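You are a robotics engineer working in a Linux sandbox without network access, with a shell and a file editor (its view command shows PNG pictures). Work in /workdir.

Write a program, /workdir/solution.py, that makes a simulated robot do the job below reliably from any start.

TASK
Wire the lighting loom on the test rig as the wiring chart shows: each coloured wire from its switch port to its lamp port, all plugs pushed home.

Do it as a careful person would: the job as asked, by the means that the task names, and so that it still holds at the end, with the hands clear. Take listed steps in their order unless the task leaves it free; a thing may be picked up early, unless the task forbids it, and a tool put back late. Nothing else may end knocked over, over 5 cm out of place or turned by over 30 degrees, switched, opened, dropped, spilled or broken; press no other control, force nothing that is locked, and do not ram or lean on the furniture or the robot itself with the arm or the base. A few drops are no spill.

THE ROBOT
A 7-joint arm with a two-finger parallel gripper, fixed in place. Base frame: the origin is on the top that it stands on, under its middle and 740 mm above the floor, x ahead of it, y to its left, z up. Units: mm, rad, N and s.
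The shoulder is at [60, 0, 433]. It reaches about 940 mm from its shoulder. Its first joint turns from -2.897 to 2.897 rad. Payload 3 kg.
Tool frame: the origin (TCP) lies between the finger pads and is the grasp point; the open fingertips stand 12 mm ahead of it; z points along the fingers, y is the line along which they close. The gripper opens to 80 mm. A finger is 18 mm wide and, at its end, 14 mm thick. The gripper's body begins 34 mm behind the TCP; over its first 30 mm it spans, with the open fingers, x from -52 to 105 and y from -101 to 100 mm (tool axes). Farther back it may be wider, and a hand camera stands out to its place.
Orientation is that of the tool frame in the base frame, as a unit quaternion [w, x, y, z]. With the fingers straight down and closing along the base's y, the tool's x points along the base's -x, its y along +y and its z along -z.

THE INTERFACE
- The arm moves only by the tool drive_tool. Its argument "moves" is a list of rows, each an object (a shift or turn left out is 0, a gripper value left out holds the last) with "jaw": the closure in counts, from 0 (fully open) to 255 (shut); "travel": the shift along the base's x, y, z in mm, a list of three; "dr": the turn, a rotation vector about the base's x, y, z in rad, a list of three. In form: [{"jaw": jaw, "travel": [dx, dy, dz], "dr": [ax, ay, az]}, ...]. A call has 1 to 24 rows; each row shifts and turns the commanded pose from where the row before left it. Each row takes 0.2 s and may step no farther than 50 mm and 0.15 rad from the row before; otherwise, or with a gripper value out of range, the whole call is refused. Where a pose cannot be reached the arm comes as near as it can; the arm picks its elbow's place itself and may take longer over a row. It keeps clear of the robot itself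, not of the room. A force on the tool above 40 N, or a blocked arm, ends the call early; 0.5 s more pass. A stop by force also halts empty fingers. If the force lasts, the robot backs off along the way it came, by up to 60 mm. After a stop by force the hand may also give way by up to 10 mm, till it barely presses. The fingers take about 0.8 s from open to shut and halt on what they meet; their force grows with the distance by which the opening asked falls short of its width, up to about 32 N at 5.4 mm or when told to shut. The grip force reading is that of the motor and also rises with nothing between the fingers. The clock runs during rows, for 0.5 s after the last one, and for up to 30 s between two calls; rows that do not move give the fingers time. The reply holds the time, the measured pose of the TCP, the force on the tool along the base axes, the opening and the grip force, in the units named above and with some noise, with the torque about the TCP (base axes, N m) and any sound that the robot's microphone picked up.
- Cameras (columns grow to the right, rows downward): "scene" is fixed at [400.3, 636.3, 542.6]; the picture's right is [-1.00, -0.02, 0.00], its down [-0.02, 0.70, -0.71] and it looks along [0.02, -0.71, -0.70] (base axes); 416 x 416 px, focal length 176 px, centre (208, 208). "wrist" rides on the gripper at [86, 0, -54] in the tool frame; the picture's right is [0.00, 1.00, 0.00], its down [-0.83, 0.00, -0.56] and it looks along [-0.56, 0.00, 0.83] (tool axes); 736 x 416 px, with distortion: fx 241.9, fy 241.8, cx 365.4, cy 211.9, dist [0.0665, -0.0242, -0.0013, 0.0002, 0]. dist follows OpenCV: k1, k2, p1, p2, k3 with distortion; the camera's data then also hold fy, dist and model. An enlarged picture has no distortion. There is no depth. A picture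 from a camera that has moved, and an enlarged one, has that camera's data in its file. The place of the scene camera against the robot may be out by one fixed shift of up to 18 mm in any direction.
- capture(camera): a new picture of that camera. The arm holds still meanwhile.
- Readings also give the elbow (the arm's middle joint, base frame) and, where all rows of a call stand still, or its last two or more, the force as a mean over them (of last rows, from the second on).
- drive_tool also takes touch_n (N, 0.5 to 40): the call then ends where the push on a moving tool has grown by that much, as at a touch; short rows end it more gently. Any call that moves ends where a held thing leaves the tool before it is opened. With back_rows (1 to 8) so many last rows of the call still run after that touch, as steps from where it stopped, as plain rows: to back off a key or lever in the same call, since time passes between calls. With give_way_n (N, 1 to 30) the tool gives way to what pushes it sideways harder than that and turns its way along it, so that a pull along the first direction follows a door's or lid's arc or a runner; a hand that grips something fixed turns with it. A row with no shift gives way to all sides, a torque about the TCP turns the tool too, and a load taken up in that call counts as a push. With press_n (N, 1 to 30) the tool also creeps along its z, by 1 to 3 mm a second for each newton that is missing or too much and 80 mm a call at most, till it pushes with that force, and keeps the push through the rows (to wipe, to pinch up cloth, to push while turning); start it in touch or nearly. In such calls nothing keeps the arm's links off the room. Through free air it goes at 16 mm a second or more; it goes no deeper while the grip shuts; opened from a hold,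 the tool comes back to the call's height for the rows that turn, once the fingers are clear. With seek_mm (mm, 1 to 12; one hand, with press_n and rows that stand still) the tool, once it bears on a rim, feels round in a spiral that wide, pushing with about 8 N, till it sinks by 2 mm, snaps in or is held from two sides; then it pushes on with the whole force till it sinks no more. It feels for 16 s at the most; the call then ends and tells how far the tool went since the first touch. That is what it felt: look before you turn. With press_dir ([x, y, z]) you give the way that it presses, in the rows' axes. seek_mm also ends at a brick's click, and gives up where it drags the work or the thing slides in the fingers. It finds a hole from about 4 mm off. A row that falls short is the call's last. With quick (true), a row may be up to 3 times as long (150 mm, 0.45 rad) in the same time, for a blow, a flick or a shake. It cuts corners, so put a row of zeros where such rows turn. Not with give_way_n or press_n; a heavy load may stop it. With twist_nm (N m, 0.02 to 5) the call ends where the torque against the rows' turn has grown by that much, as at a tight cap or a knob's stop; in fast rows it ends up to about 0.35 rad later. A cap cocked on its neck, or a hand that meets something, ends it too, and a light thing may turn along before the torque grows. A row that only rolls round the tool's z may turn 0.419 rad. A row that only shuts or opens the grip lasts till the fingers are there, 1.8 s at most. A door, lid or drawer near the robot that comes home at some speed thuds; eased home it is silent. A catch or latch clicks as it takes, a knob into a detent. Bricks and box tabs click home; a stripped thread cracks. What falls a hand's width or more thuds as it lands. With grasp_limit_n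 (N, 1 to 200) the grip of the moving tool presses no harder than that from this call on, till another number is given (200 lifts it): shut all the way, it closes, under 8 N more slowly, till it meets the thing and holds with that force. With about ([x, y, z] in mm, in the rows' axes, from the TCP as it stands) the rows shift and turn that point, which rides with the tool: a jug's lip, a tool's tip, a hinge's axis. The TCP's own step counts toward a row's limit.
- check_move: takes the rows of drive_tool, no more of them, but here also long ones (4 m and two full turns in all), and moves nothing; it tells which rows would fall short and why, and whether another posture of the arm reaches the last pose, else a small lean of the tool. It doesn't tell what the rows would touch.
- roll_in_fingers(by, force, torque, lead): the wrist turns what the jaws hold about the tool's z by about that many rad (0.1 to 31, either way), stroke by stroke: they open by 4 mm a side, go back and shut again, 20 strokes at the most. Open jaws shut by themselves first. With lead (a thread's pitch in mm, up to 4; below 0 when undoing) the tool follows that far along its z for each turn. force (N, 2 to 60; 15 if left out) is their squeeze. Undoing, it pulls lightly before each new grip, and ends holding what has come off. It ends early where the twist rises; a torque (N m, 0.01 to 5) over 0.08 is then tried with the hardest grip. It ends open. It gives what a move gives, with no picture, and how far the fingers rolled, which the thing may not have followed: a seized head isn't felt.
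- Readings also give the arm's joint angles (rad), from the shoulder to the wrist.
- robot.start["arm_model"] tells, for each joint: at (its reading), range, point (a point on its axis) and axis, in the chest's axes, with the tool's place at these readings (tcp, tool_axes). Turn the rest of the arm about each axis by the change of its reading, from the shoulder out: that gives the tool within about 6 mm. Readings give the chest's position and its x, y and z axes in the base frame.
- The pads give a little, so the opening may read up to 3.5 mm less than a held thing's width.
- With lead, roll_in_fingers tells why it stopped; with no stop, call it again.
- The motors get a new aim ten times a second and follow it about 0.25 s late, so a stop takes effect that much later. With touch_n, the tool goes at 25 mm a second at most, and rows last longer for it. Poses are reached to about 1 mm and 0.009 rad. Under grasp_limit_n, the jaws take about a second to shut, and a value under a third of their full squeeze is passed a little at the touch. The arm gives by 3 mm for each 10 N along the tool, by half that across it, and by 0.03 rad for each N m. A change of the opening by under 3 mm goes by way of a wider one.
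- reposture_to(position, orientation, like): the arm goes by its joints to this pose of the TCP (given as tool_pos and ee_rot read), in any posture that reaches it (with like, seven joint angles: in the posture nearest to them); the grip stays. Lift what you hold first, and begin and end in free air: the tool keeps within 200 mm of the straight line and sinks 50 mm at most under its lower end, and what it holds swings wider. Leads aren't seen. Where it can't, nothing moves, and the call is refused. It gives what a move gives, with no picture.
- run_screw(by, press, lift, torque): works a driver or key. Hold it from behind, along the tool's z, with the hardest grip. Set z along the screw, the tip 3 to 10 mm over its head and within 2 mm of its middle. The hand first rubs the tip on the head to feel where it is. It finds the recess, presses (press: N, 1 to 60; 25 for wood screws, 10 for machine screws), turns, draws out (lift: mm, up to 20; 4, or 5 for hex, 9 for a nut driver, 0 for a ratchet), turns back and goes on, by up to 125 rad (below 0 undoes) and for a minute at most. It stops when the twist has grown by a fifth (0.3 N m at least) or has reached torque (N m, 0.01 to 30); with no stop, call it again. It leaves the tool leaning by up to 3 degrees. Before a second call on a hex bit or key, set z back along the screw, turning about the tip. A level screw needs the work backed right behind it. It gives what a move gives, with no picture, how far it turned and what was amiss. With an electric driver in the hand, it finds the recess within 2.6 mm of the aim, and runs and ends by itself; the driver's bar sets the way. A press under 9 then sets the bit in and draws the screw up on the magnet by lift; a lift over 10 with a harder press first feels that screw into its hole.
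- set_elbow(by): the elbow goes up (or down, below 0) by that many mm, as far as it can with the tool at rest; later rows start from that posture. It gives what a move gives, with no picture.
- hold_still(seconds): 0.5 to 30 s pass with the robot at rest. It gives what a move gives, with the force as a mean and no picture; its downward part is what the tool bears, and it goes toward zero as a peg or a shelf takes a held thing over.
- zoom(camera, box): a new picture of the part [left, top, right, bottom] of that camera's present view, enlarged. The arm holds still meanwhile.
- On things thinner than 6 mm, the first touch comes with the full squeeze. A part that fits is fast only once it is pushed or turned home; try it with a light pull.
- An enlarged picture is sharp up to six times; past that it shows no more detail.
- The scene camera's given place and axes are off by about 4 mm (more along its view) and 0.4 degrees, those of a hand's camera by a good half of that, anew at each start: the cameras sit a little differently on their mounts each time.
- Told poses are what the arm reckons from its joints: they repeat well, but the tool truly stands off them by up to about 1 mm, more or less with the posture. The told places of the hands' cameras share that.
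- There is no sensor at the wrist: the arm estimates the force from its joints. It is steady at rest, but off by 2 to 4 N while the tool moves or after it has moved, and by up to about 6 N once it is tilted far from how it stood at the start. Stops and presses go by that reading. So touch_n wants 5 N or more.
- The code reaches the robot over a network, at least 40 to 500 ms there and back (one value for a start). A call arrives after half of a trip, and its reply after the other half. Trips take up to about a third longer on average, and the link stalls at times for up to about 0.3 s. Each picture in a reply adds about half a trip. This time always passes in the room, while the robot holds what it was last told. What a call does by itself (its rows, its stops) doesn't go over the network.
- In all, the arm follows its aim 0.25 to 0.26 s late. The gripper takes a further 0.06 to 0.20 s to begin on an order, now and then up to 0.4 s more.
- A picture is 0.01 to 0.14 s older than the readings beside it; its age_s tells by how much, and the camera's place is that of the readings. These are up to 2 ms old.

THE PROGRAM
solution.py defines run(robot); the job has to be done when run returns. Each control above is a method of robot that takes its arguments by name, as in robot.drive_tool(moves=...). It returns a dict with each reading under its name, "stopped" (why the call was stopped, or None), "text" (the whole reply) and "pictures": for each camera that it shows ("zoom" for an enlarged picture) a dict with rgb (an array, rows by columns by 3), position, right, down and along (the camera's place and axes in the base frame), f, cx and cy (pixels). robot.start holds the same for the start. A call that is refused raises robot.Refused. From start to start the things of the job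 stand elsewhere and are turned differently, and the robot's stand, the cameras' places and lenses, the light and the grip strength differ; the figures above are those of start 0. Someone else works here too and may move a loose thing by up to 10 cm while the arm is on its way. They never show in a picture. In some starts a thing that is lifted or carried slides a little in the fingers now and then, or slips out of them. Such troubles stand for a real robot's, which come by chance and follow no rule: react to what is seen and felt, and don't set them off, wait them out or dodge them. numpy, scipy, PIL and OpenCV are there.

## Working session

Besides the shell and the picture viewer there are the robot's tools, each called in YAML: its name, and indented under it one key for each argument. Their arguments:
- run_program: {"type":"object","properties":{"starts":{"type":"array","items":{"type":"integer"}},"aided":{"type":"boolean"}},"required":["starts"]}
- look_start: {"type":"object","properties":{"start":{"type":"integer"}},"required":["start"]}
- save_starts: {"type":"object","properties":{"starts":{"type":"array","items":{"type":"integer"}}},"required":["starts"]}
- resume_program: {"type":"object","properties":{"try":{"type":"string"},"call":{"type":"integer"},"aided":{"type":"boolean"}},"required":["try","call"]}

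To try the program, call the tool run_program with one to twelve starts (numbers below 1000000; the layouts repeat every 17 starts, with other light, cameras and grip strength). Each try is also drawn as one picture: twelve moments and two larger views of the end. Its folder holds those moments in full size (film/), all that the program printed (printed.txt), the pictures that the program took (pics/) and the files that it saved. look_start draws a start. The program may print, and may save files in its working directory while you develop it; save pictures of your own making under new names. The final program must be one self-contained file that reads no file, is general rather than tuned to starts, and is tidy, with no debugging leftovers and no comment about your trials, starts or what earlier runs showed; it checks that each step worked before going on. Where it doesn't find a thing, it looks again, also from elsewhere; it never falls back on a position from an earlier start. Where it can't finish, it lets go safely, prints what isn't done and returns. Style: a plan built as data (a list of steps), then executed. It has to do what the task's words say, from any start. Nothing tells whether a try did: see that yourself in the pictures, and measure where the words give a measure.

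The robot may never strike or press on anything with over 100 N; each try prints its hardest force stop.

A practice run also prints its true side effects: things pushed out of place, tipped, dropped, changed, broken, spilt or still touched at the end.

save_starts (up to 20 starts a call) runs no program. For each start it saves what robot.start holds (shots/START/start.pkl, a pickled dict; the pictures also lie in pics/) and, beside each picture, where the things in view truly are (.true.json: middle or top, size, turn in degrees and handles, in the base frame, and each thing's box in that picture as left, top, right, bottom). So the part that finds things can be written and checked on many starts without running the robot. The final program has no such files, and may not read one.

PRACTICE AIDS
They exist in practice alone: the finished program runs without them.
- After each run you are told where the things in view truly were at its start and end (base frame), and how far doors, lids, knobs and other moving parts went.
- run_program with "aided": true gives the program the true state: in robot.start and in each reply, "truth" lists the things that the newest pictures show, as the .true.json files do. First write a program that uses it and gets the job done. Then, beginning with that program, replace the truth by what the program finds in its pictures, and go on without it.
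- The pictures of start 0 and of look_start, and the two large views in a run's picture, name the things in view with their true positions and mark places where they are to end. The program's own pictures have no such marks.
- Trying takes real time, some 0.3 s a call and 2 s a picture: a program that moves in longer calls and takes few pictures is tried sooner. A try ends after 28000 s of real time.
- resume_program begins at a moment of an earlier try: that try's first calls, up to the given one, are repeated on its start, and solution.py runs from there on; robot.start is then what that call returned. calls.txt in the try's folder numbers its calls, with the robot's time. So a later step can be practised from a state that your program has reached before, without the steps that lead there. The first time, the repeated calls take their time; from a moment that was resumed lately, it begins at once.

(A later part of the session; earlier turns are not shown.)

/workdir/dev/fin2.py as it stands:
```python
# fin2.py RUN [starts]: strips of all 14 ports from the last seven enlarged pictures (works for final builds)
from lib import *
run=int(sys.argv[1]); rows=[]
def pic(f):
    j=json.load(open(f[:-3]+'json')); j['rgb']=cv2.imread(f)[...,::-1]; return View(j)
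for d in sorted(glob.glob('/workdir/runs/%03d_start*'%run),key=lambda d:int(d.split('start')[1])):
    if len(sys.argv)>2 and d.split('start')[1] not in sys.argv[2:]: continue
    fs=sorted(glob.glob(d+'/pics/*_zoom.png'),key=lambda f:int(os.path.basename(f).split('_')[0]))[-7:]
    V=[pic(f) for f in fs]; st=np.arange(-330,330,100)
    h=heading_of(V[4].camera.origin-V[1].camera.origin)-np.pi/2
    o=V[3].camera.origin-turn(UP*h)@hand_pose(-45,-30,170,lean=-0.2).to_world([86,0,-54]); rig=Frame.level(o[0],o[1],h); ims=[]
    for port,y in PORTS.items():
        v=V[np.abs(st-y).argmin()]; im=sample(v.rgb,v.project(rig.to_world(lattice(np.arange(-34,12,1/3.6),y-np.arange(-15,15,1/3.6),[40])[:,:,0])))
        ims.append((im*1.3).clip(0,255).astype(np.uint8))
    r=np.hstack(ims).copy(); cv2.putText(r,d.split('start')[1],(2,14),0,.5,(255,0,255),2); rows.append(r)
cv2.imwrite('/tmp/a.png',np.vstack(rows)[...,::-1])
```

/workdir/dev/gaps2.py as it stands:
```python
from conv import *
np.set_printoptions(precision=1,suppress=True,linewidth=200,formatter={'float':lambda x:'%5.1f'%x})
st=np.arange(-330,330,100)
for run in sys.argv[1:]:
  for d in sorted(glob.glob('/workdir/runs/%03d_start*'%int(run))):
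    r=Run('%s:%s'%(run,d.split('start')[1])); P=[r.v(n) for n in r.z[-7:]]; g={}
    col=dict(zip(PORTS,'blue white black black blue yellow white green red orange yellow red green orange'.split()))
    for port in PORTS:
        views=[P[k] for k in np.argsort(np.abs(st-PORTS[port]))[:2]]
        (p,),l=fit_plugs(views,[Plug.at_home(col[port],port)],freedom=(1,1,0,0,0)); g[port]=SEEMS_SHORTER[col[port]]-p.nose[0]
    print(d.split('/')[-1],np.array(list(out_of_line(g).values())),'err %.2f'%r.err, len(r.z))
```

run_program:
  starts: [148,149,150,151,152,153,154,155,156,157,158,159]

```text
start 148: the program ran to its end; ended at 889 s after 593 calls; force stops 0; side effects: none; picture: runs/037_start148/film.png
truly, at the start (base frame, mm): blue wire middle [761.0, -54.0, 3.0]; blue bullet plug middle [845.0, -158.0, 6.0], turned -151.0 degrees; blue bullet plug middle [809.0, -182.0, 6.0], turned -151.0 degrees; black wire middle [718.0, 36.0, 2.0]; black bullet plug middle [733.0, -96.0, 6.0], turned 174.0 degrees; black bullet plug middle [690.0, -97.0, 6.0], turned 178.0 degrees; white wire middle [582.0, -34.0, 3.0]; white bullet plug middle [653.0, -150.0, 6.0], turned -156.0 degrees; white bullet plug middle [617.0, -162.0, 6.0], turned -161.0 degrees; yellow wire middle [537.0, -1.0, 3.0]; yellow bullet plug middle [544.0, -132.0, 6.0], turned -179.0 degrees; yellow bullet plug middle [519.0, -135.0, 6.0], turned 178.0 degrees; green wire middle [476.0, 10.0, 2.0]; green bullet plug middle [473.0, -125.0, 6.0], turned 170.0 degrees; green bullet plug middle [432.0, -117.0, 6.0], turned 170.0 degrees; red wire middle [395.0, -48.0, 2.0]
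truly, at the end (base frame, mm): blue wire middle [765.0, -98.0, 16.0]; blue bullet plug middle [855.0, -216.0, 40.0], turned -180.0 degrees; blue bullet plug middle [655.0, -216.0, 40.0], turned 180.0 degrees; black wire middle [758.0, -92.0, 16.0]; black bullet plug middle [775.0, -216.0, 40.0], turned 180.0 degrees; black bullet plug middle [695.0, -216.0, 40.0], turned 180.0 degrees; white wire middle [684.0, -134.0, 25.0]; white bullet plug middle [815.0, -216.0, 40.0], turned -180.0 degrees; white bullet plug middle [575.0, -216.0, 40.0], turned 179.0 degrees; yellow wire middle [474.0, -107.0, 20.0]; yellow bullet plug middle [615.0, -216.0, 40.0], turned -180.0 degrees; yellow bullet plug middle [380.0, -216.0, 40.0], turned -180.0 degrees; green wire middle [414.0, -108.0, 20.0]; green bullet plug middle [535.0, -216.0, 40.0], turned -180.0 degrees; green bullet plug middle [270.0, -216.0, 40.0], turned 180.0 degrees; red wire middle [420.0, -91.0, 16.0]
Could not lead the black wire from SWITCH 1 to HEADLAMP: EARTH: a finger came down on something.
Could not lead the black wire from SWITCH 1 to HEADLAMP: EARTH: the black plug has moved.
Could not lead the yellow wire from SWITCH 3 to TAIL LAMP: TAIL: the fingers missed the yellow plug.
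Could not lead the yellow wire from SWITCH 3 to TAIL LAMP: TAIL: a finger came down on something.
All seven wires are plugged in as the chart shows.

start 149: the program ran to its end; ended at 876 s after 538 calls; force stops 0; side effects: none; picture: runs/037_start149/film.png
truly, at the start (base frame, mm): blue wire middle [588.0, 447.0, 3.0]; blue bullet plug middle [674.0, 339.0, 6.0], turned -151.0 degrees; blue bullet plug middle [634.0, 325.0, 6.0], turned -146.0 degrees; black wire middle [635.0, 350.0, 2.0]; black bullet plug middle [720.0, 246.0, 6.0], turned -148.0 degrees; black bullet plug middle [683.0, 225.0, 6.0], turned -148.0 degrees; white wire middle [487.0, 314.0, 2.0]; white bullet plug middle [561.0, 202.0, 6.0], turned -155.0 degrees; white bullet plug middle [523.0, 184.0, 6.0], turned -155.0 degrees; yellow wire middle [495.0, 235.0, 3.0]; yellow bullet plug middle [577.0, 129.0, 6.0], turned -152.0 degrees; yellow bullet plug middle [539.0, 108.0, 6.0], turned -152.0 degrees; green wire middle [367.0, 121.0, 3.0]; green bullet plug middle [492.0, 76.0, 6.0], turned -123.0 degrees; green bullet plug middle [474.0, 38.0, 6.0], turned -121.0 degrees; red wire middle [363.0, 91.0, 3.0]
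truly, at the end (base frame, mm): blue wire middle [638.0, 292.0, 19.0]; blue bullet plug middle [793.0, 275.0, 40.0], turned -135.0 degrees; blue bullet plug middle [652.0, 133.0, 40.0], turned -135.0 degrees; black wire middle [620.0, 284.0, 15.0]; black bullet plug middle [736.0, 218.0, 40.0], turned -135.0 degrees; black bullet plug middle [680.0, 162.0, 40.0], turned -135.0 degrees; white wire middle [596.0, 242.0, 19.0]; white bullet plug middle [765.0, 246.0, 40.0], turned -136.0 degrees; white bullet plug middle [595.0, 77.0, 40.0], turned -135.0 degrees; yellow wire middle [458.0, 104.0, 18.0]; yellow bullet plug middle [623.0, 105.0, 40.0], turned -135.0 degrees; yellow bullet plug middle [457.0, -61.0, 40.0], turned -135.0 degrees; green wire middle [409.0, -34.0, 33.0]; green bullet plug middle [566.0, 49.0, 40.0], turned -134.0 degrees; green bullet plug middle [379.0, -139.0, 40.0], turned -135.0 degrees; red wire middle [386.0, 17.0, 14.0]
Could not lead the orange wire from SWITCH 7 to INDICATOR: RIGHT: the plug did not snap home.
All seven wires are plugged in as the chart shows.

start 150: the program ran to its end; ended at 1116 s after 659 calls; force stops 0; side effects: none; picture: runs/037_start150/film.png
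truly, at the start (base frame, mm): blue wire middle [631.0, 456.0, 2.0]; blue bullet plug middle [736.0, 373.0, 6.0], turned -137.0 degrees; blue bullet plug middle [705.0, 344.0, 6.0], turned -137.0 degrees; black wire middle [537.0, 441.0, 2.0]; black bullet plug middle [630.0, 343.0, 6.0], turned -145.0 degrees; black bullet plug middle [595.0, 319.0, 6.0], turned -145.0 degrees; white wire middle [506.0, 312.0, 2.0]; white bullet plug middle [635.0, 268.0, 6.0], turned -118.0 degrees; white bullet plug middle [613.0, 235.0, 6.0], turned -121.0 degrees; yellow wire middle [469.0, 306.0, 4.0]; yellow bullet plug middle [540.0, 184.0, 6.0], turned -161.0 degrees; yellow bullet plug middle [492.0, 181.0, 6.0], turned -150.0 degrees; green wire middle [362.0, 226.0, 2.0]; green bullet plug middle [469.0, 144.0, 6.0], turned -136.0 degrees; green bullet plug middle [439.0, 115.0, 6.0], turned -136.0 degrees; red wire middle [227.0, 148.0, 2.0]
truly, at the end (base frame, mm): blue wire middle [637.0, 360.0, 16.0]; blue bullet plug middle [793.0, 345.0, 40.0], turned -135.0 degrees; blue bullet plug middle [652.0, 204.0, 40.0], turned -135.0 degrees; black wire middle [655.0, 369.0, 17.0]; black bullet plug middle [737.0, 289.0, 40.0], turned -135.0 degrees; black bullet plug middle [680.0, 232.0, 40.0], turned -135.0 degrees; white wire middle [601.0, 316.0, 19.0]; white bullet plug middle [765.0, 317.0, 40.0], turned -135.0 degrees; white bullet plug middle [595.0, 147.0, 40.0], turned -135.0 degrees; yellow wire middle [458.0, 176.0, 20.0]; yellow bullet plug middle [623.0, 176.0, 40.0], turned -135.0 degrees; yellow bullet plug middle [457.0, 9.0, 40.0], turned -135.0 degrees; green wire middle [393.0, 103.0, 19.0]; green bullet plug middle [567.0, 119.0, 40.0], turned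 -135.0 degrees; green bullet plug middle [379.0, -68.0, 40.0], turned -135.0 degrees; red wire middle [393.0, 123.0, 16.0]
Could not lead the red wire from SWITCH 6 to TAIL LAMP: STOP: a finger came down on something.
Could not lead the black wire from SWITCH 1 to HEADLAMP: EARTH: the plug did not snap home.
All seven wires are plugged in as the chart shows.

start 151: the program ran to its end; ended at 987 s after 543 calls; force stops 1, the hardest at 40 N; side effects: none; picture: runs/037_start151/film.png
truly, at the start (base frame, mm): blue wire middle [504.0, 372.0, 4.0]; blue bullet plug middle [637.0, 366.0, 6.0], turned -107.0 degrees; blue bullet plug middle [631.0, 324.0, 6.0], turned -98.0 degrees; black wire middle [666.0, 392.0, 2.0]; black bullet plug middle [727.0, 272.0, 6.0], turned -162.0 degrees; black bullet plug middle [687.0, 259.0, 6.0], turned -162.0 degrees; white wire middle [511.0, 310.0, 3.0]; white bullet plug middle [578.0, 193.0, 6.0], turned -159.0 degrees; white bullet plug middle [538.0, 178.0, 6.0], turned -159.0 degrees; yellow wire middle [436.0, 151.0, 2.0]; yellow bullet plug middle [566.0, 116.0, 6.0], turned -114.0 degrees; yellow bullet plug middle [549.0, 78.0, 6.0], turned -114.0 degrees; green wire middle [309.0, 132.0, 2.0]; green bullet plug middle [440.0, 99.0, 6.0], turned -113.0 degrees; green bullet plug middle [423.0, 61.0, 6.0], turned -113.0 degrees; red wire middle [300.0, 16.0, 2.0]
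truly, at the end (base frame, mm): blue wire middle [646.0, 250.0, 29.0]; blue bullet plug middle [793.0, 274.0, 40.0], turned -135.0 degrees; blue bullet plug middle [652.0, 133.0, 40.0], turned 28.0 degrees; black wire middle [703.0, 298.0, 17.0]; black bullet plug middle [736.0, 218.0, 40.0], turned -135.0 degrees; black bullet plug middle [680.0, 161.0, 40.0], turned -135.0 degrees; white wire middle [615.0, 227.0, 24.0]; white bullet plug middle [765.0, 246.0, 40.0], turned -135.0 degrees; white bullet plug middle [595.0, 77.0, 40.0], turned -135.0 degrees; yellow wire middle [459.0, 104.0, 16.0]; yellow bullet plug middle [623.0, 105.0, 40.0], turned -135.0 degrees; yellow bullet plug middle [457.0, -61.0, 40.0], turned -135.0 degrees; green wire middle [405.0, -38.0, 38.0]; green bullet plug middle [567.0, 48.0, 40.0], turned -135.0 degrees; green bullet plug middle [379.0, -139.0, 40.0], turned -135.0 degrees; red wire middle [397.0, 55.0, 15.0]
All seven wires are plugged in as the chart shows.

start 152: the program ran to its end; ended at 824 s after 549 calls; force stops 0; side effects: none; picture: runs/037_start152/film.png
truly, at the start (base frame, mm): blue wire middle [643.0, 509.0, 3.0]; blue bullet plug middle [722.0, 398.0, 6.0], turned -152.0 degrees; blue bullet plug middle [684.0, 382.0, 6.0], turned -159.0 degrees; black wire middle [596.0, 479.0, 3.0]; black bullet plug middle [647.0, 356.0, 6.0], turned -164.0 degrees; black bullet plug middle [607.0, 344.0, 6.0], turned -167.0 degrees; white wire middle [434.0, 393.0, 4.0]; white bullet plug middle [550.0, 328.0, 6.0], turned -131.0 degrees; white bullet plug middle [526.0, 294.0, 6.0], turned -129.0 degrees; yellow wire middle [450.0, 345.0, 3.0]; yellow bullet plug middle [525.0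, 232.0, 6.0], turned -156.0 degrees; yellow bullet plug middle [486.0, 218.0, 6.0], turned -151.0 degrees; green wire middle [310.0, 322.0, 2.0]; green bullet plug middle [435.0, 270.0, 6.0], turned -121.0 degrees; green bullet plug middle [413.0, 234.0, 6.0], turned -121.0 degrees; red wire middle [299.0, 207.0, 2.0]
truly, at the end (base frame, mm): blue wire middle [619.0, 403.0, 22.0]; blue bullet plug middle [758.0, 381.0, 40.0], turned -135.0 degrees; blue bullet plug middle [616.0, 239.0, 40.0], turned -135.0 degrees; black wire middle [589.0, 390.0, 16.0]; black bullet plug middle [701.0, 324.0, 40.0], turned -135.0 degrees; black bullet plug middle [645.0, 268.0, 40.0], turned -135.0 degrees; white wire middle [562.0, 349.0, 20.0]; white bullet plug middle [730.0, 353.0, 40.0], turned -136.0 degrees; white bullet plug middle [560.0, 183.0, 40.0], turned -135.0 degrees; yellow wire middle [433.0, 213.0, 21.0]; yellow bullet plug middle [588.0, 211.0, 40.0], turned -135.0 degrees; yellow bullet plug middle [422.0, 45.0, 40.0], turned -135.0 degrees; green wire middle [355.0, 130.0, 22.0]; green bullet plug middle [531.0, 154.0, 40.0], turned -135.0 degrees; green bullet plug middle [344.0, -33.0, 40.0], turned -135.0 degrees; red wire middle [391.0, 164.0, 18.0]
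Could not lead the black wire from SWITCH 1 to HEADLAMP: EARTH: a finger came down on something.
All seven wires are plugged in as the chart shows.

start 153: the program ran to its end; ended at 705 s after 437 calls; force stops 0; side effects: none; picture: runs/037_start153/film.png
truly, at the start (base frame, mm): blue wire middle [653.0, 375.0, 2.0]; blue bullet plug middle [781.0, 334.0, 6.0], turned -117.0 degrees; blue bullet plug middle [762.0, 296.0, 6.0], turned -117.0 degrees; black wire middle [591.0, 307.0, 2.0]; black bullet plug middle [701.0, 230.0, 6.0], turned -134.0 degrees; black bullet plug middle [672.0, 200.0, 6.0], turned -134.0 degrees; white wire middle [517.0, 280.0, 2.0]; white bullet plug middle [599.0, 173.0, 6.0], turned -152.0 degrees; white bullet plug middle [562.0, 153.0, 6.0], turned -152.0 degrees; yellow wire middle [445.0, 197.0, 2.0]; yellow bullet plug middle [551.0, 114.0, 6.0], turned -137.0 degrees; yellow bullet plug middle [520.0, 86.0, 6.0], turned -137.0 degrees; green wire middle [344.0, 152.0, 2.0]; green bullet plug middle [465.0, 91.0, 6.0], turned -125.0 degrees; green bullet plug middle [440.0, 57.0, 6.0], turned -125.0 degrees; red wire middle [319.0, 69.0, 3.0]
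truly, at the end (base frame, mm): blue wire middle [635.0, 290.0, 20.0]; blue bullet plug middle [793.0, 275.0, 40.0], turned -135.0 degrees; blue bullet plug middle [652.0, 133.0, 40.0], turned -135.0 degrees; black wire middle [614.0, 279.0, 16.0]; black bullet plug middle [737.0, 218.0, 40.0], turned -135.0 degrees; black bullet plug middle [680.0, 161.0, 40.0], turned -135.0 degrees; white wire middle [596.0, 242.0, 20.0]; white bullet plug middle [765.0, 246.0, 40.0], turned -135.0 degrees; white bullet plug middle [595.0, 77.0, 40.0], turned -135.0 degrees; yellow wire middle [458.0, 104.0, 18.0]; yellow bullet plug middle [623.0, 105.0, 40.0], turned -135.0 degrees; yellow bullet plug middle [457.0, -61.0, 40.0], turned -135.0 degrees; green wire middle [409.0, -34.0, 36.0]; green bullet plug middle [567.0, 48.0, 40.0], turned -135.0 degrees; green bullet plug middle [379.0, -139.0, 40.0], turned -135.0 degrees; red wire middle [394.0, 53.0, 16.0]
All seven wires are plugged in as the chart shows.

start 154: the program ran to its end; ended at 881 s after 571 calls; force stops 0; side effects: none; picture: runs/037_start154/film.png
truly, at the start (base frame, mm): blue wire middle [519.0, 564.0, 4.0]; blue bullet plug middle [651.0, 536.0, 6.0], turned -109.0 degrees; blue bullet plug middle [636.0, 498.0, 6.0], turned -112.0 degrees; black wire middle [480.0, 532.0, 3.0]; black bullet plug middle [586.0, 454.0, 6.0], turned -132.0 degrees; black bullet plug middle [561.0, 423.0, 6.0], turned -135.0 degrees; white wire middle [539.0, 496.0, 2.0]; white bullet plug middle [641.0, 410.0, 6.0], turned -136.0 degrees; white bullet plug middle [611.0, 380.0, 6.0], turned -138.0 degrees; yellow wire middle [367.0, 383.0, 3.0]; yellow bullet plug middle [489.0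, 329.0, 6.0], turned -119.0 degrees; yellow bullet plug middle [468.0, 294.0, 6.0], turned -126.0 degrees; green wire middle [327.0, 333.0, 3.0]; green bullet plug middle [429.0, 250.0, 6.0], turned -131.0 degrees; green bullet plug middle [404.0, 221.0, 6.0], turned -139.0 degrees; red wire middle [262.0, 215.0, 2.0]
truly, at the end (base frame, mm): blue wire middle [602.0, 468.0, 19.0]; blue bullet plug middle [758.0, 451.0, 40.0], turned -135.0 degrees; blue bullet plug middle [616.0, 310.0, 40.0], turned -135.0 degrees; black wire middle [569.0, 444.0, 16.0]; black bullet plug middle [701.0, 395.0, 40.0], turned -135.0 degrees; black bullet plug middle [645.0, 338.0, 40.0], turned -135.0 degrees; white wire middle [561.0, 417.0, 19.0]; white bullet plug middle [729.0, 423.0, 40.0], turned -135.0 degrees; white bullet plug middle [560.0, 253.0, 40.0], turned -135.0 degrees; yellow wire middle [415.0, 269.0, 20.0]; yellow bullet plug middle [588.0, 282.0, 40.0], turned -135.0 degrees; yellow bullet plug middle [422.0, 115.0, 40.0], turned -134.0 degrees; green wire middle [362.0, 210.0, 16.0]; green bullet plug middle [531.0, 225.0, 40.0], turned -135.0 degrees; green bullet plug middle [344.0, 38.0, 40.0], turned -135.0 degrees; red wire middle [356.0, 226.0, 15.0]
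Could not lead the orange wire from SWITCH 7 to INDICATOR: RIGHT: a finger came down on something.
Could not lead the yellow wire from SWITCH 3 to TAIL LAMP: TAIL: a finger came down on something.
All seven wires are plugged in as the chart shows.

start 155: the program ran to its end; ended at 1096 s after 708 calls; force stops 0; side effects: none; picture: runs/037_start155/film.png
truly, at the start (base frame, mm): blue wire middle [591.0, 563.0, 2.0]; blue bullet plug middle [719.0, 520.0, 6.0], turned -118.0 degrees; blue bullet plug middle [699.0, 483.0, 6.0], turned -118.0 degrees; black wire middle [515.0, 460.0, 2.0]; black bullet plug middle [647.0, 430.0, 6.0], turned -112.0 degrees; black bullet plug middle [630.0, 391.0, 6.0], turned -111.0 degrees; white wire middle [460.0, 396.0, 4.0]; white bullet plug middle [590.0, 359.0, 6.0], turned -113.0 degrees; white bullet plug middle [572.0, 320.0, 6.0], turned -113.0 degrees; yellow wire middle [410.0, 425.0, 4.0]; yellow bullet plug middle [509.0, 322.0, 6.0], turned -139.0 degrees; yellow bullet plug middle [463.0, 311.0, 6.0], turned -142.0 degrees; green wire middle [395.0, 349.0, 3.0]; green bullet plug middle [460.0, 238.0, 6.0], turned -163.0 degrees; green bullet plug middle [426.0, 213.0, 6.0], turned -160.0 degrees; red wire middle [290.0, 280.0, 2.0]
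truly, at the end (base frame, mm): blue wire middle [603.0, 469.0, 20.0]; blue bullet plug middle [757.0, 452.0, 40.0], turned -135.0 degrees; blue bullet plug middle [616.0, 310.0, 40.0], turned -135.0 degrees; black wire middle [590.0, 465.0, 16.0]; black bullet plug middle [701.0, 395.0, 40.0], turned -135.0 degrees; black bullet plug middle [645.0, 338.0, 40.0], turned -135.0 degrees; white wire middle [564.0, 342.0, 44.0]; white bullet plug middle [729.0, 423.0, 40.0], turned -134.0 degrees; white bullet plug middle [560.0, 253.0, 40.0], turned -135.0 degrees; yellow wire middle [426.0, 285.0, 17.0]; yellow bullet plug middle [588.0, 282.0, 40.0], turned -135.0 degrees; yellow bullet plug middle [422.0, 116.0, 40.0], turned -135.0 degrees; green wire middle [380.0, 221.0, 19.0]; green bullet plug middle [531.0, 225.0, 40.0], turned -135.0 degrees; green bullet plug middle [344.0, 38.0, 40.0], turned -135.0 degrees; red wire middle [369.0, 234.0, 16.0]
Could not lead the yellow wire from SWITCH 3 to TAIL LAMP: TAIL: the plug did not snap home.
Could not lead the yellow wire from SWITCH 3 to TAIL LAMP: TAIL: the plug did not snap home.
Could not lead the yellow wire from SWITCH 3 to TAIL LAMP: TAIL: the plug did not snap home.
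Could not lead the yellow wire from SWITCH 3 to TAIL LAMP: TAIL: the plug did not snap home.
All seven wires are plugged in as the chart shows.

start 156: the program ran to its end; ended at 998 s after 615 calls; force stops 0; side effects: none; picture: runs/037_start156/film.png
truly, at the start (base frame, mm): blue wire middle [757.0, -128.0, 2.0]; blue bullet plug middle [832.0, -240.0, 6.0], turned -155.0 degrees; blue bullet plug middle [794.0, -258.0, 6.0], turned -155.0 degrees; black wire middle [671.0, -154.0, 3.0]; black bullet plug middle [724.0, -276.0, 6.0], turned -165.0 degrees; black bullet plug middle [685.0, -289.0, 6.0], turned -172.0 degrees; white wire middle [629.0, -133.0, 3.0]; white bullet plug middle [639.0, -266.0, 6.0], turned -176.0 degrees; white bullet plug middle [598.0, -264.0, 6.0], turned 178.0 degrees; yellow wire middle [487.0, -132.0, 2.0]; yellow bullet plug middle [508.0, -249.0, 6.0], turned -155.0 degrees; yellow bullet plug middle [470.0, -267.0, 6.0], turned -155.0 degrees; green wire middle [441.0, -109.0, 5.0]; green bullet plug middle [422.0, -219.0, 7.0], turned 8.0 degrees; green bullet plug middle [383.0, -241.0, 6.0], turned -29.0 degrees; red wire middle [472.0, -25.0, 2.0]
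truly, at the end (base frame, mm): blue wire middle [708.0, -202.0, 15.0]; blue bullet plug middle [805.0, -316.0, 40.0], turned 180.0 degrees; blue bullet plug middle [605.0, -316.0, 40.0], turned 180.0 degrees; black wire middle [652.0, -226.0, 25.0]; black bullet plug middle [725.0, -316.0, 40.0], turned -180.0 degrees; black bullet plug middle [645.0, -316.0, 40.0], turned -180.0 degrees; white wire middle [638.0, -202.0, 17.0]; white bullet plug middle [765.0, -316.0, 40.0], turned -180.0 degrees; white bullet plug middle [525.0, -316.0, 40.0], turned 180.0 degrees; yellow wire middle [446.0, -199.0, 18.0]; yellow bullet plug middle [565.0, -316.0, 40.0], turned -180.0 degrees; yellow bullet plug middle [330.0, -316.0, 40.0], turned -180.0 degrees; green wire middle [357.0, -229.0, 23.0]; green bullet plug middle [485.0, -316.0, 40.0], turned 0.0 degrees; green bullet plug middle [220.0, -316.0, 40.0], turned 0.0 degrees; red wire middle [370.0, -193.0, 18.0]
Could not lead the white wire from SWITCH 4 to HEADLAMP: LOW: a finger came down on something.
Could not lead the blue wire from SWITCH 2 to HEADLAMP: HIGH: a finger came down on something.
Could not lead the blue wire from SWITCH 2 to HEADLAMP: HIGH: a finger came down on something.
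Could not lead the blue wire from SWITCH 2 to HEADLAMP: HIGH: the blue plug has moved.
Could not lead the blue wire from SWITCH 2 to HEADLAMP: HIGH: a finger came down on something.
All seven wires are plugged in as the chart shows.

start 157: the program ran to its end; ended at 869 s after 580 calls; force stops 0; side effects: none; picture: runs/037_start157/film.png
truly, at the start (base frame, mm): blue wire middle [416.0, 486.0, 0.0]; blue bullet plug middle [541.0, 429.0, 6.0], turned -130.0 degrees; blue bullet plug middle [507.0, 396.0, 6.0], turned -110.0 degrees; black wire middle [645.0, 475.0, 2.0]; black bullet plug middle [685.0, 346.0, 6.0], turned -171.0 degrees; black bullet plug middle [644.0, 340.0, 6.0], turned -172.0 degrees; white wire middle [505.0, 384.0, 2.0]; white bullet plug middle [609.0, 297.0, 6.0], turned -141.0 degrees; white bullet plug middle [576.0, 271.0, 6.0], turned -139.0 degrees; yellow wire middle [398.0, 258.0, 2.0]; yellow bullet plug middle [523.0, 208.0, 6.0], turned -121.0 degrees; yellow bullet plug middle [502.0, 172.0, 6.0], turned -121.0 degrees; green wire middle [314.0, 302.0, 3.0]; green bullet plug middle [411.0, 209.0, 6.0], turned -143.0 degrees; green bullet plug middle [377.0, 183.0, 6.0], turned -142.0 degrees; red wire middle [319.0, 212.0, 2.0]
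truly, at the end (base frame, mm): blue wire middle [598.0, 391.0, 17.0]; blue bullet plug middle [758.0, 381.0, 40.0], turned -135.0 degrees; blue bullet plug middle [616.0, 239.0, 40.0], turned -135.0 degrees; black wire middle [641.0, 396.0, 16.0]; black bullet plug middle [701.0, 324.0, 40.0], turned -135.0 degrees; black bullet plug middle [645.0, 268.0, 40.0], turned -135.0 degrees; white wire middle [563.0, 349.0, 17.0]; white bullet plug middle [729.0, 352.0, 40.0], turned -135.0 degrees; white bullet plug middle [560.0, 183.0, 40.0], turned -135.0 degrees; yellow wire middle [413.0, 197.0, 17.0]; yellow bullet plug middle [588.0, 211.0, 40.0], turned -135.0 degrees; yellow bullet plug middle [422.0, 45.0, 40.0], turned -135.0 degrees; green wire middle [375.0, 144.0, 19.0]; green bullet plug middle [531.0, 154.0, 40.0], turned -135.0 degrees; green bullet plug middle [344.0, -33.0, 40.0], turned -135.0 degrees; red wire middle [343.0, 127.0, 18.0]
Could not lead the orange wire from SWITCH 7 to INDICATOR: RIGHT: the plug did not snap home.
All seven wires are plugged in as the chart shows.

start 158: the program ran to its end; ended at 890 s after 501 calls; force stops 1, the hardest at 40 N; side effects: none; picture: runs/037_start158/film.png
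truly, at the start (base frame, mm): blue wire middle [814.0, 27.0, 2.0]; blue bullet plug middle [858.0, -101.0, 6.0], turned -170.0 degrees; blue bullet plug middle [816.0, -108.0, 6.0], turned -170.0 degrees; black wire middle [749.0, 86.0, 3.0]; black bullet plug middle [746.0, -55.0, 6.0], turned 173.0 degrees; black bullet plug middle [720.0, -36.0, 6.0], turned 180.0 degrees; white wire middle [682.0, 8.0, 2.0]; white bullet plug middle [674.0, -123.0, 6.0], turned 173.0 degrees; white bullet plug middle [631.0, -119.0, 6.0], turned 166.0 degrees; yellow wire middle [547.0, 66.0, 2.0]; yellow bullet plug middle [580.0, -67.0, 6.0], turned -167.0 degrees; yellow bullet plug middle [538.0, -65.0, 6.0], turned -177.0 degrees; green wire middle [454.0, 0.0, 3.0]; green bullet plug middle [481.0, -129.0, 6.0], turned -170.0 degrees; green bullet plug middle [439.0, -136.0, 6.0], turned -170.0 degrees; red wire middle [476.0, 112.0, 2.0]
truly, at the end (base frame, mm): blue wire middle [755.0, -45.0, 18.0]; blue bullet plug middle [855.0, -166.0, 40.0], turned -180.0 degrees; blue bullet plug middle [655.0, -166.0, 40.0], turned 180.0 degrees; black wire middle [765.0, -46.0, 16.0]; black bullet plug middle [775.0, -166.0, 40.0], turned -180.0 degrees; black bullet plug middle [695.0, -166.0, 40.0], turned -180.0 degrees; white wire middle [689.0, -71.0, 18.0]; white bullet plug middle [815.0, -166.0, 40.0], turned 180.0 degrees; white bullet plug middle [575.0, -166.0, 40.0], turned 180.0 degrees; yellow wire middle [492.0, -51.0, 18.0]; yellow bullet plug middle [615.0, -166.0, 40.0], turned -180.0 degrees; yellow bullet plug middle [380.0, -166.0, 40.0], turned 180.0 degrees; green wire middle [403.0, -56.0, 17.0]; green bullet plug middle [535.0, -166.0, 40.0],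 turned -180.0 degrees; green bullet plug middle [270.0, -166.0, 40.0], turned 180.0 degrees; red wire middle [417.0, -41.0, 17.0]
All seven wires are plugged in as the chart shows.

start 159: the program ran to its end; ended at 1045 s after 608 calls; force stops 0; side effects: none; picture: runs/037_start159/film.png
truly, at the start (base frame, mm): blue wire middle [614.0, 436.0, 2.0]; blue bullet plug middle [732.0, 372.0, 6.0], turned -128.0 degrees; blue bullet plug middle [706.0, 338.0, 6.0], turned -128.0 degrees; black wire middle [510.0, 368.0, 2.0]; black bullet plug middle [639.0, 330.0, 6.0], turned -118.0 degrees; black bullet plug middle [621.0, 291.0, 6.0], turned -118.0 degrees; white wire middle [475.0, 335.0, 3.0]; white bullet plug middle [583.0, 253.0, 6.0], turned -130.0 degrees; white bullet plug middle [552.0, 228.0, 6.0], turned -139.0 degrees; yellow wire middle [439.0, 296.0, 4.0]; yellow bullet plug middle [529.0, 220.0, 6.0], turned -150.0 degrees; yellow bullet plug middle [531.0, 188.0, 6.0], turned -147.0 degrees; green wire middle [440.0, 243.0, 3.0]; green bullet plug middle [481.0, 125.0, 6.0], turned -177.0 degrees; green bullet plug middle [454.0, 102.0, 6.0], turned -162.0 degrees; red wire middle [321.0, 147.0, 2.0]
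truly, at the end (base frame, mm): blue wire middle [636.0, 361.0, 19.0]; blue bullet plug middle [793.0, 345.0, 40.0], turned -135.0 degrees; blue bullet plug middle [652.0, 204.0, 40.0], turned -135.0 degrees; black wire middle [613.0, 349.0, 16.0]; black bullet plug middle [737.0, 289.0, 40.0], turned -135.0 degrees; black bullet plug middle [680.0, 232.0, 40.0], turned -135.0 degrees; white wire middle [597.0, 314.0, 21.0]; white bullet plug middle [765.0, 317.0, 40.0], turned -135.0 degrees; white bullet plug middle [595.0, 147.0, 40.0], turned -135.0 degrees; yellow wire middle [463.0, 162.0, 22.0]; yellow bullet plug middle [623.0, 176.0, 40.0], turned 45.0 degrees; yellow bullet plug middle [457.0, 10.0, 40.0], turned -162.0 degrees; green wire middle [408.0, 113.0, 17.0]; green bullet plug middle [567.0, 119.0, 40.0], turned -135.0 degrees; green bullet plug middle [379.0, -68.0, 40.0], turned -135.0 degrees; red wire middle [396.0, 118.0, 15.0]
Could not lead the yellow wire from SWITCH 3 to TAIL LAMP: TAIL: the plug did not snap home.
All seven wires are plugged in as the chart shows.
```

```bash
cd /workdir/dev; python3 gaps2.py 37; python3 fin2.py 37 148 149 150 151 152 153; cp /tmp/a.png /tmp/a1.png; python3 fin2.py 37 154 155 156 157 158 159; cp /tmp/a.png /tmp/a2.png
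```

```text
037_start148 [  0.2   0.4  -0.2  -0.1   0.2   0.2   0.1  -0.4  -0.1  -0.4   0.1  -0.1  -0.0   0.0] err 0.09 22
037_start149 [ -0.0   0.6   0.0  -0.2  -0.1  -0.0  -0.1   0.6   0.1  -0.1   0.1  -0.1   0.3  -0.2] err 0.11 32
037_start150 [ -0.0  -0.3   0.3  -0.1   0.1  -0.0   0.0  -0.1   0.1  -0.1   0.0  -0.0  -0.1   0.1] err 0.10 24
037_start151 [  0.0   0.1  -0.0  -0.1   0.0   0.0   0.2  -0.2  -0.1  -0.4   0.0   0.1  -0.0   0.2] err 0.10 22
037_start152 [  0.0   0.3   0.2  -0.1   0.2  -0.0   0.0  -0.2  -0.0  -0.2   0.2  -0.1  -0.0   0.2] err 0.13 23
037_start153 [ -0.0   0.4  -0.2  -0.2   0.3   0.2   0.6  -0.2  -0.0  -0.3  -0.1  -0.0   0.3   0.4] err 0.08 23
037_start154 [  0.0  -0.1   0.1  -0.2  -0.1  -0.0   0.2  -0.1   0.1   0.0   0.2  -0.1  -0.0   0.1] err 0.08 22
037_start155 [  0.5  -0.2  -0.1  -0.3  -0.2   0.6   0.4   0.0   0.1  -0.2   0.1  -0.1   0.0   0.0] err 0.09 31
037_start156 [  0.3  -0.2  -0.0   0.3  -0.2  -0.0   0.1  -0.3   0.0  -0.3   0.2  -0.1  -0.1   0.2] err 0.07 23
037_start157 [ -0.0   0.5  -0.3  -0.1   0.1   0.1   0.4  -0.2  -0.0  -0.0   0.1  -0.0   0.0   0.1] err 0.06 24
037_start158 [ -0.1   0.0   0.1   0.2  -0.0  -0.1   0.2  -0.2   0.1   0.1   0.2  -0.2  -0.1   0.0] err 0.10 23
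037_start159 [ -0.1  -0.1  -0.2   0.1  -0.1   0.3   0.4   0.1   0.0   0.1   0.1  -0.3  -0.1  -0.1] err 0.10 24
```

View /tmp/a1.png

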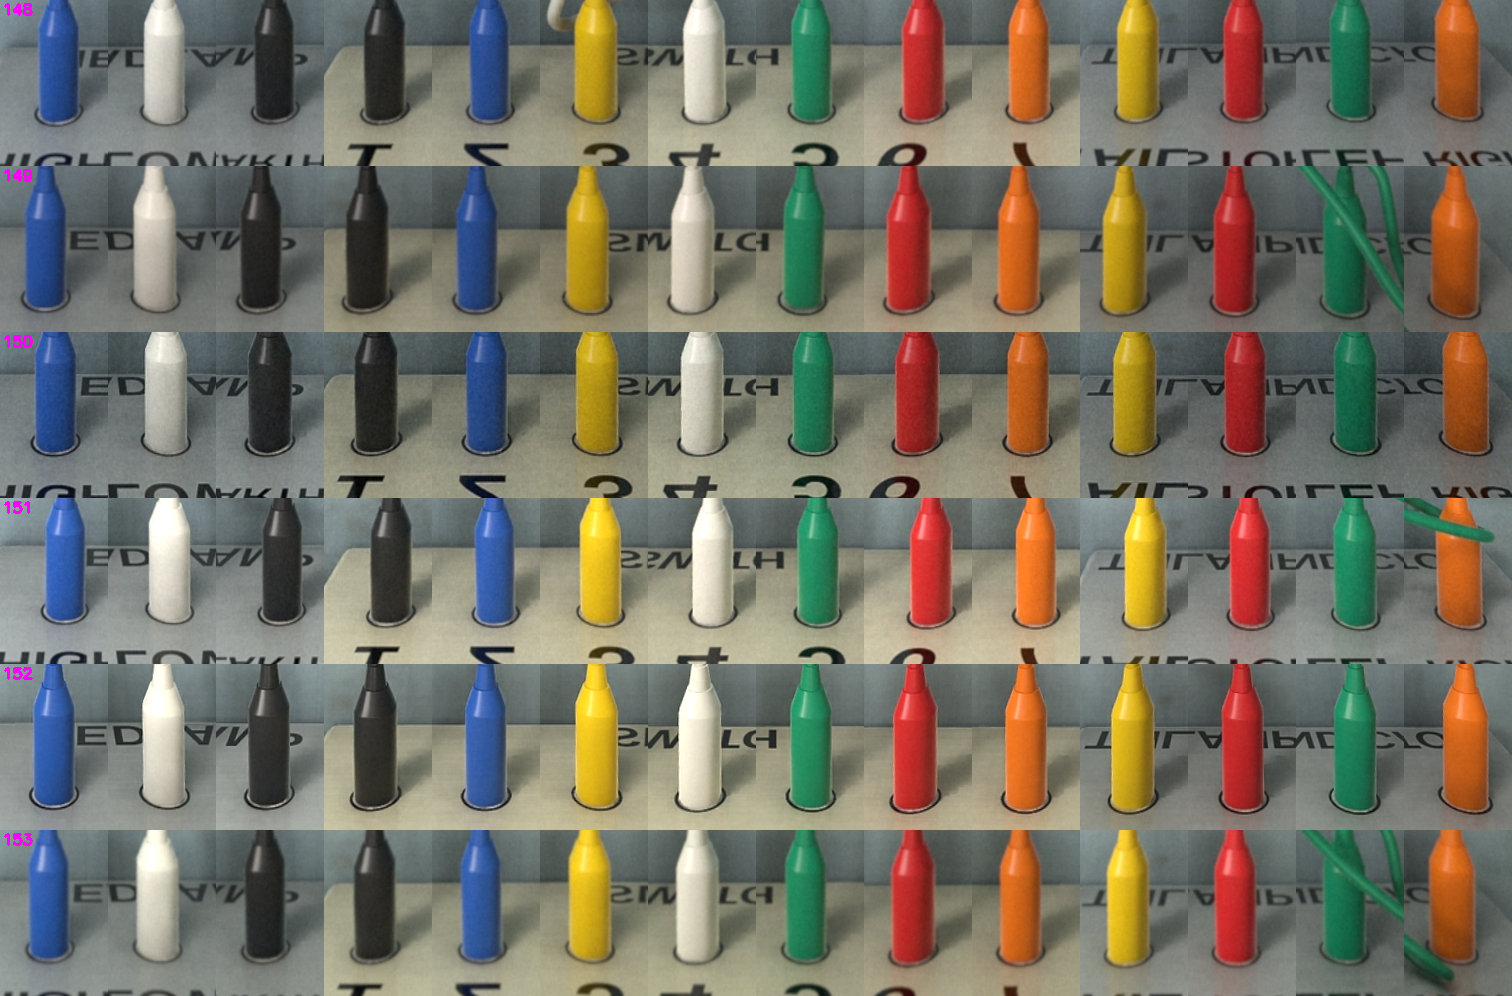

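View /tmp/a2.png

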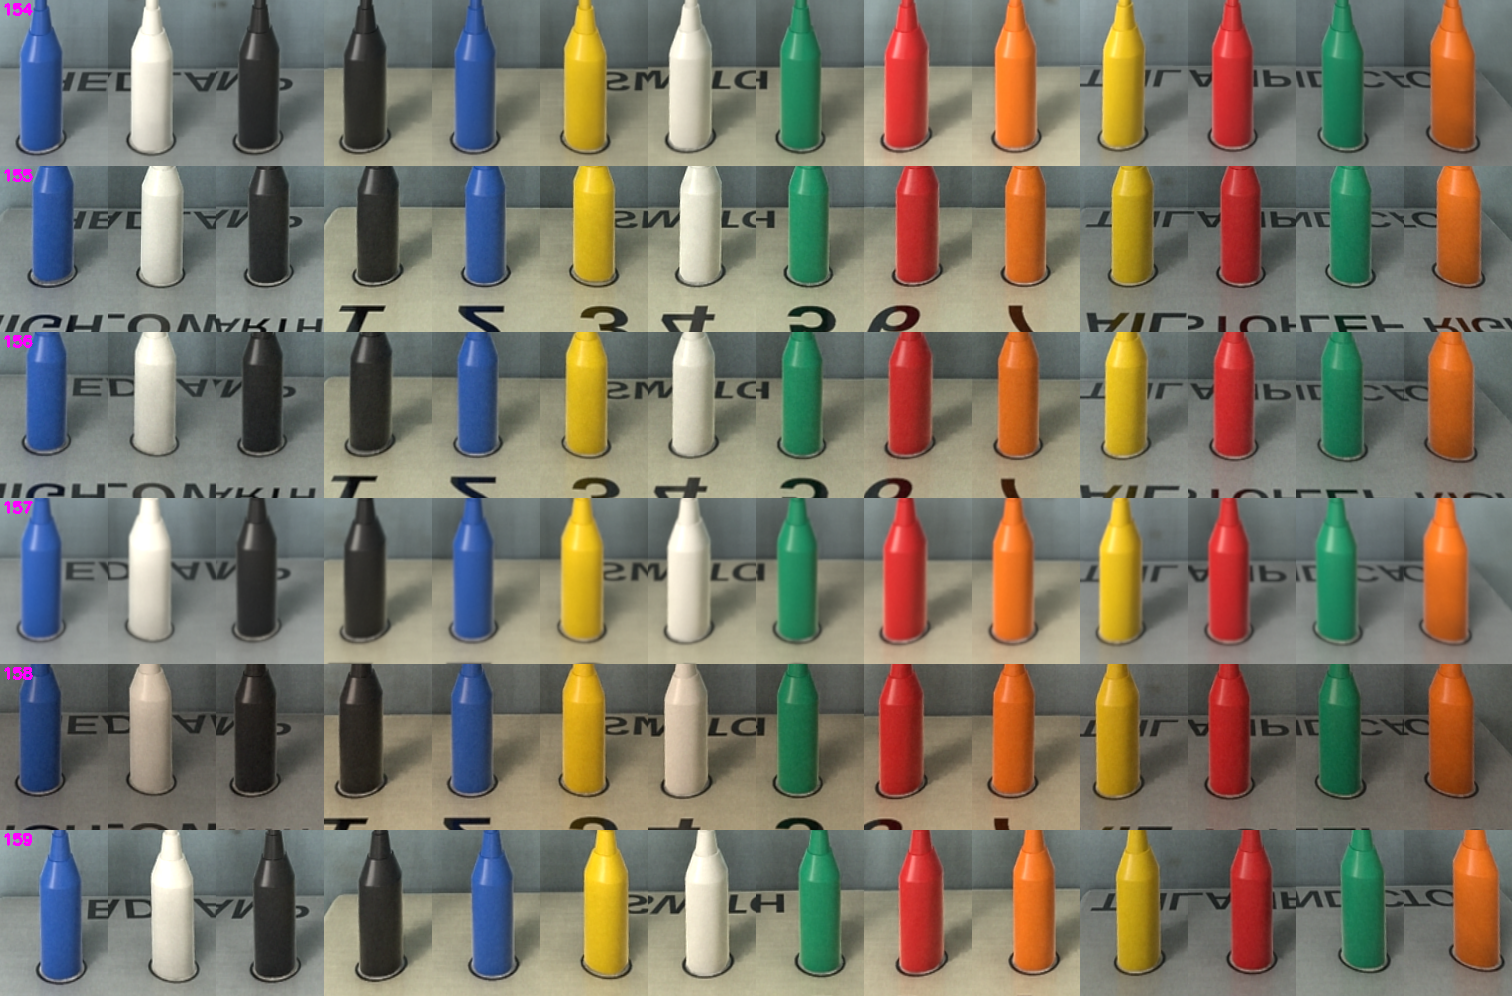

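```bash
cd /workdir/dev; python3 - <<'E'
import glob,os,cv2,numpy as np
fs=sorted(glob.glob('/workdir/runs/037_start155/pics/*_zoom.png'),key=lambda f:int(os.path.basename(f).split('_')[0]))[1:-7]
ims=[]
for f in fs:
    im=cv2.resize(cv2.imread(f),(300,220)); cv2.putText(im,os.path.basename(f)[:3],(2,16),0,.6,(255,0,255),2); ims.append(im)
while len(ims)%5: ims.append(ims[0]*0)
cv2.imwrite('/tmp/b.png',np.vstack([np.hstack(ims[i:i+5]) for i in range(0,len(ims),5)]))
E
cd /workdir; cat runs/03[567]_*/printed.txt | sed 's/.*: //' | sort | uniq -c; grep -l "Could not" runs/03[567]_*/printed.txt | wc -l; grep -n "#" solution.py | grep -v "^[0-9]*:# ---"; grep -n "open(\|pickle\|truth\|imwrite\|\.save" solution.py; cmp solution.py runs/037_start159/solution.py && cmp solution.py runs/035_start136/solution.py && echo unchanged
```

```text
     24 All seven wires are plugged in as the chart shows.
     15 a finger came down on something.
      1 the black plug has moved.
      1 the blue plug has moved.
      1 the fingers missed the green plug.
      1 the fingers missed the orange plug.
      1 the fingers missed the white plug.
      2 the fingers missed the yellow plug.
      2 the hand was stopped on its way.
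      1 the pin missed its hole.
     11 the plug did not snap home.
16
19:# The rig: where each port lies along its front, in mm.
35:UNMEASURABLE = (ValueError, np.linalg.LinAlgError, cv2.error)       # raised where a picture shows too little
405:WIRE_LENGTH = 450.0         # between its plugs
407:# The coloured part as a stack of cylinders (rear, front, radius), measured from the base of the pin.
764:LEAN = 0.3                  # keeps the gripper's body off the tall lamps when the plug is home
766:HEADINGS = (-1.1, 2.6)      # the headings to which the wrist turns without a change of posture
767:FINGER = 14.0               # a finger's thickness
769:# For each kind of grip: the fingertips' height over the bench, the TCP's over what is gripped, the fingertips'
770:# over it before they go down, how far short they may stop, and the price of each mm of wire under them.
779:# The hand's corners in the tool's frame: its body, the camera and what stands opposite, the fingertips.
1023:WRIST_OFFSET, WRIST_HEIGHT = 88.0, 207.0     # from the tool's axis and from the TCP
1025:FULL_FOLD, FULL_STRETCH = 228.0, 712.0       # from the shoulder to the wrist
1026:BACK_BEND = 0.3                              # how far the forearm may lean out over the tool's axis
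1027:WRIST_TURN = 2.25                            # how far the hand may head to the right of the arm
1215:TRAVEL_Z = 80.0             # with the TCP this high the fingertips pass over the plugged wires
1220:# The shine on a plug hides so much of its front end, in mm.
1222:HOME_GAP = 0.7              # a plug that seems to stand farther out than this is pressed in again
1223:STUCK_GAP = 2.0             # one that still stands so far out after that is not home
1243:        self.gaps = {}          # of the filled ports whose plugs may not be home
1245:        self.colour = None      # of the plug in hand
1246:        self.held = None        # its pose in the tool's frame
1272:    # Getting ready
1350:    # Fetching a plug
1545:    # Plugging it in
1635:    # Finishing
303:def port_is_open(view, port):
1623:            if port_is_open(arm.look_closely(port_place(port) + PORT_VIEW), port) or last_try:
unchanged
```

View /tmp/b.png

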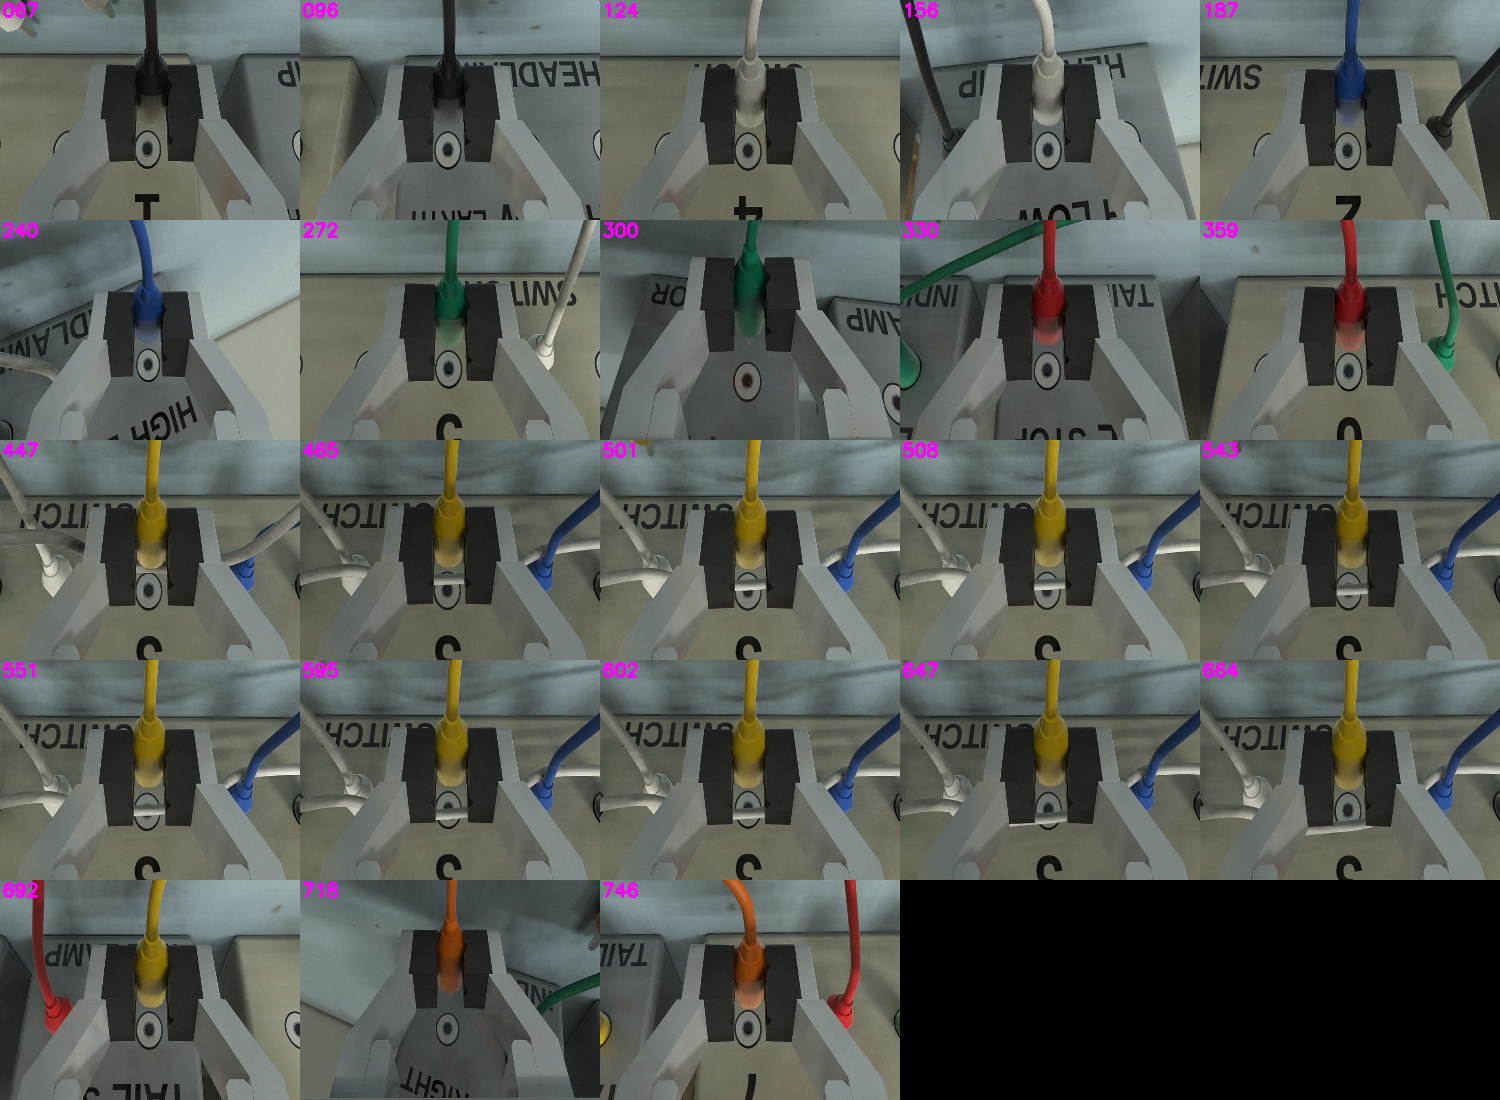

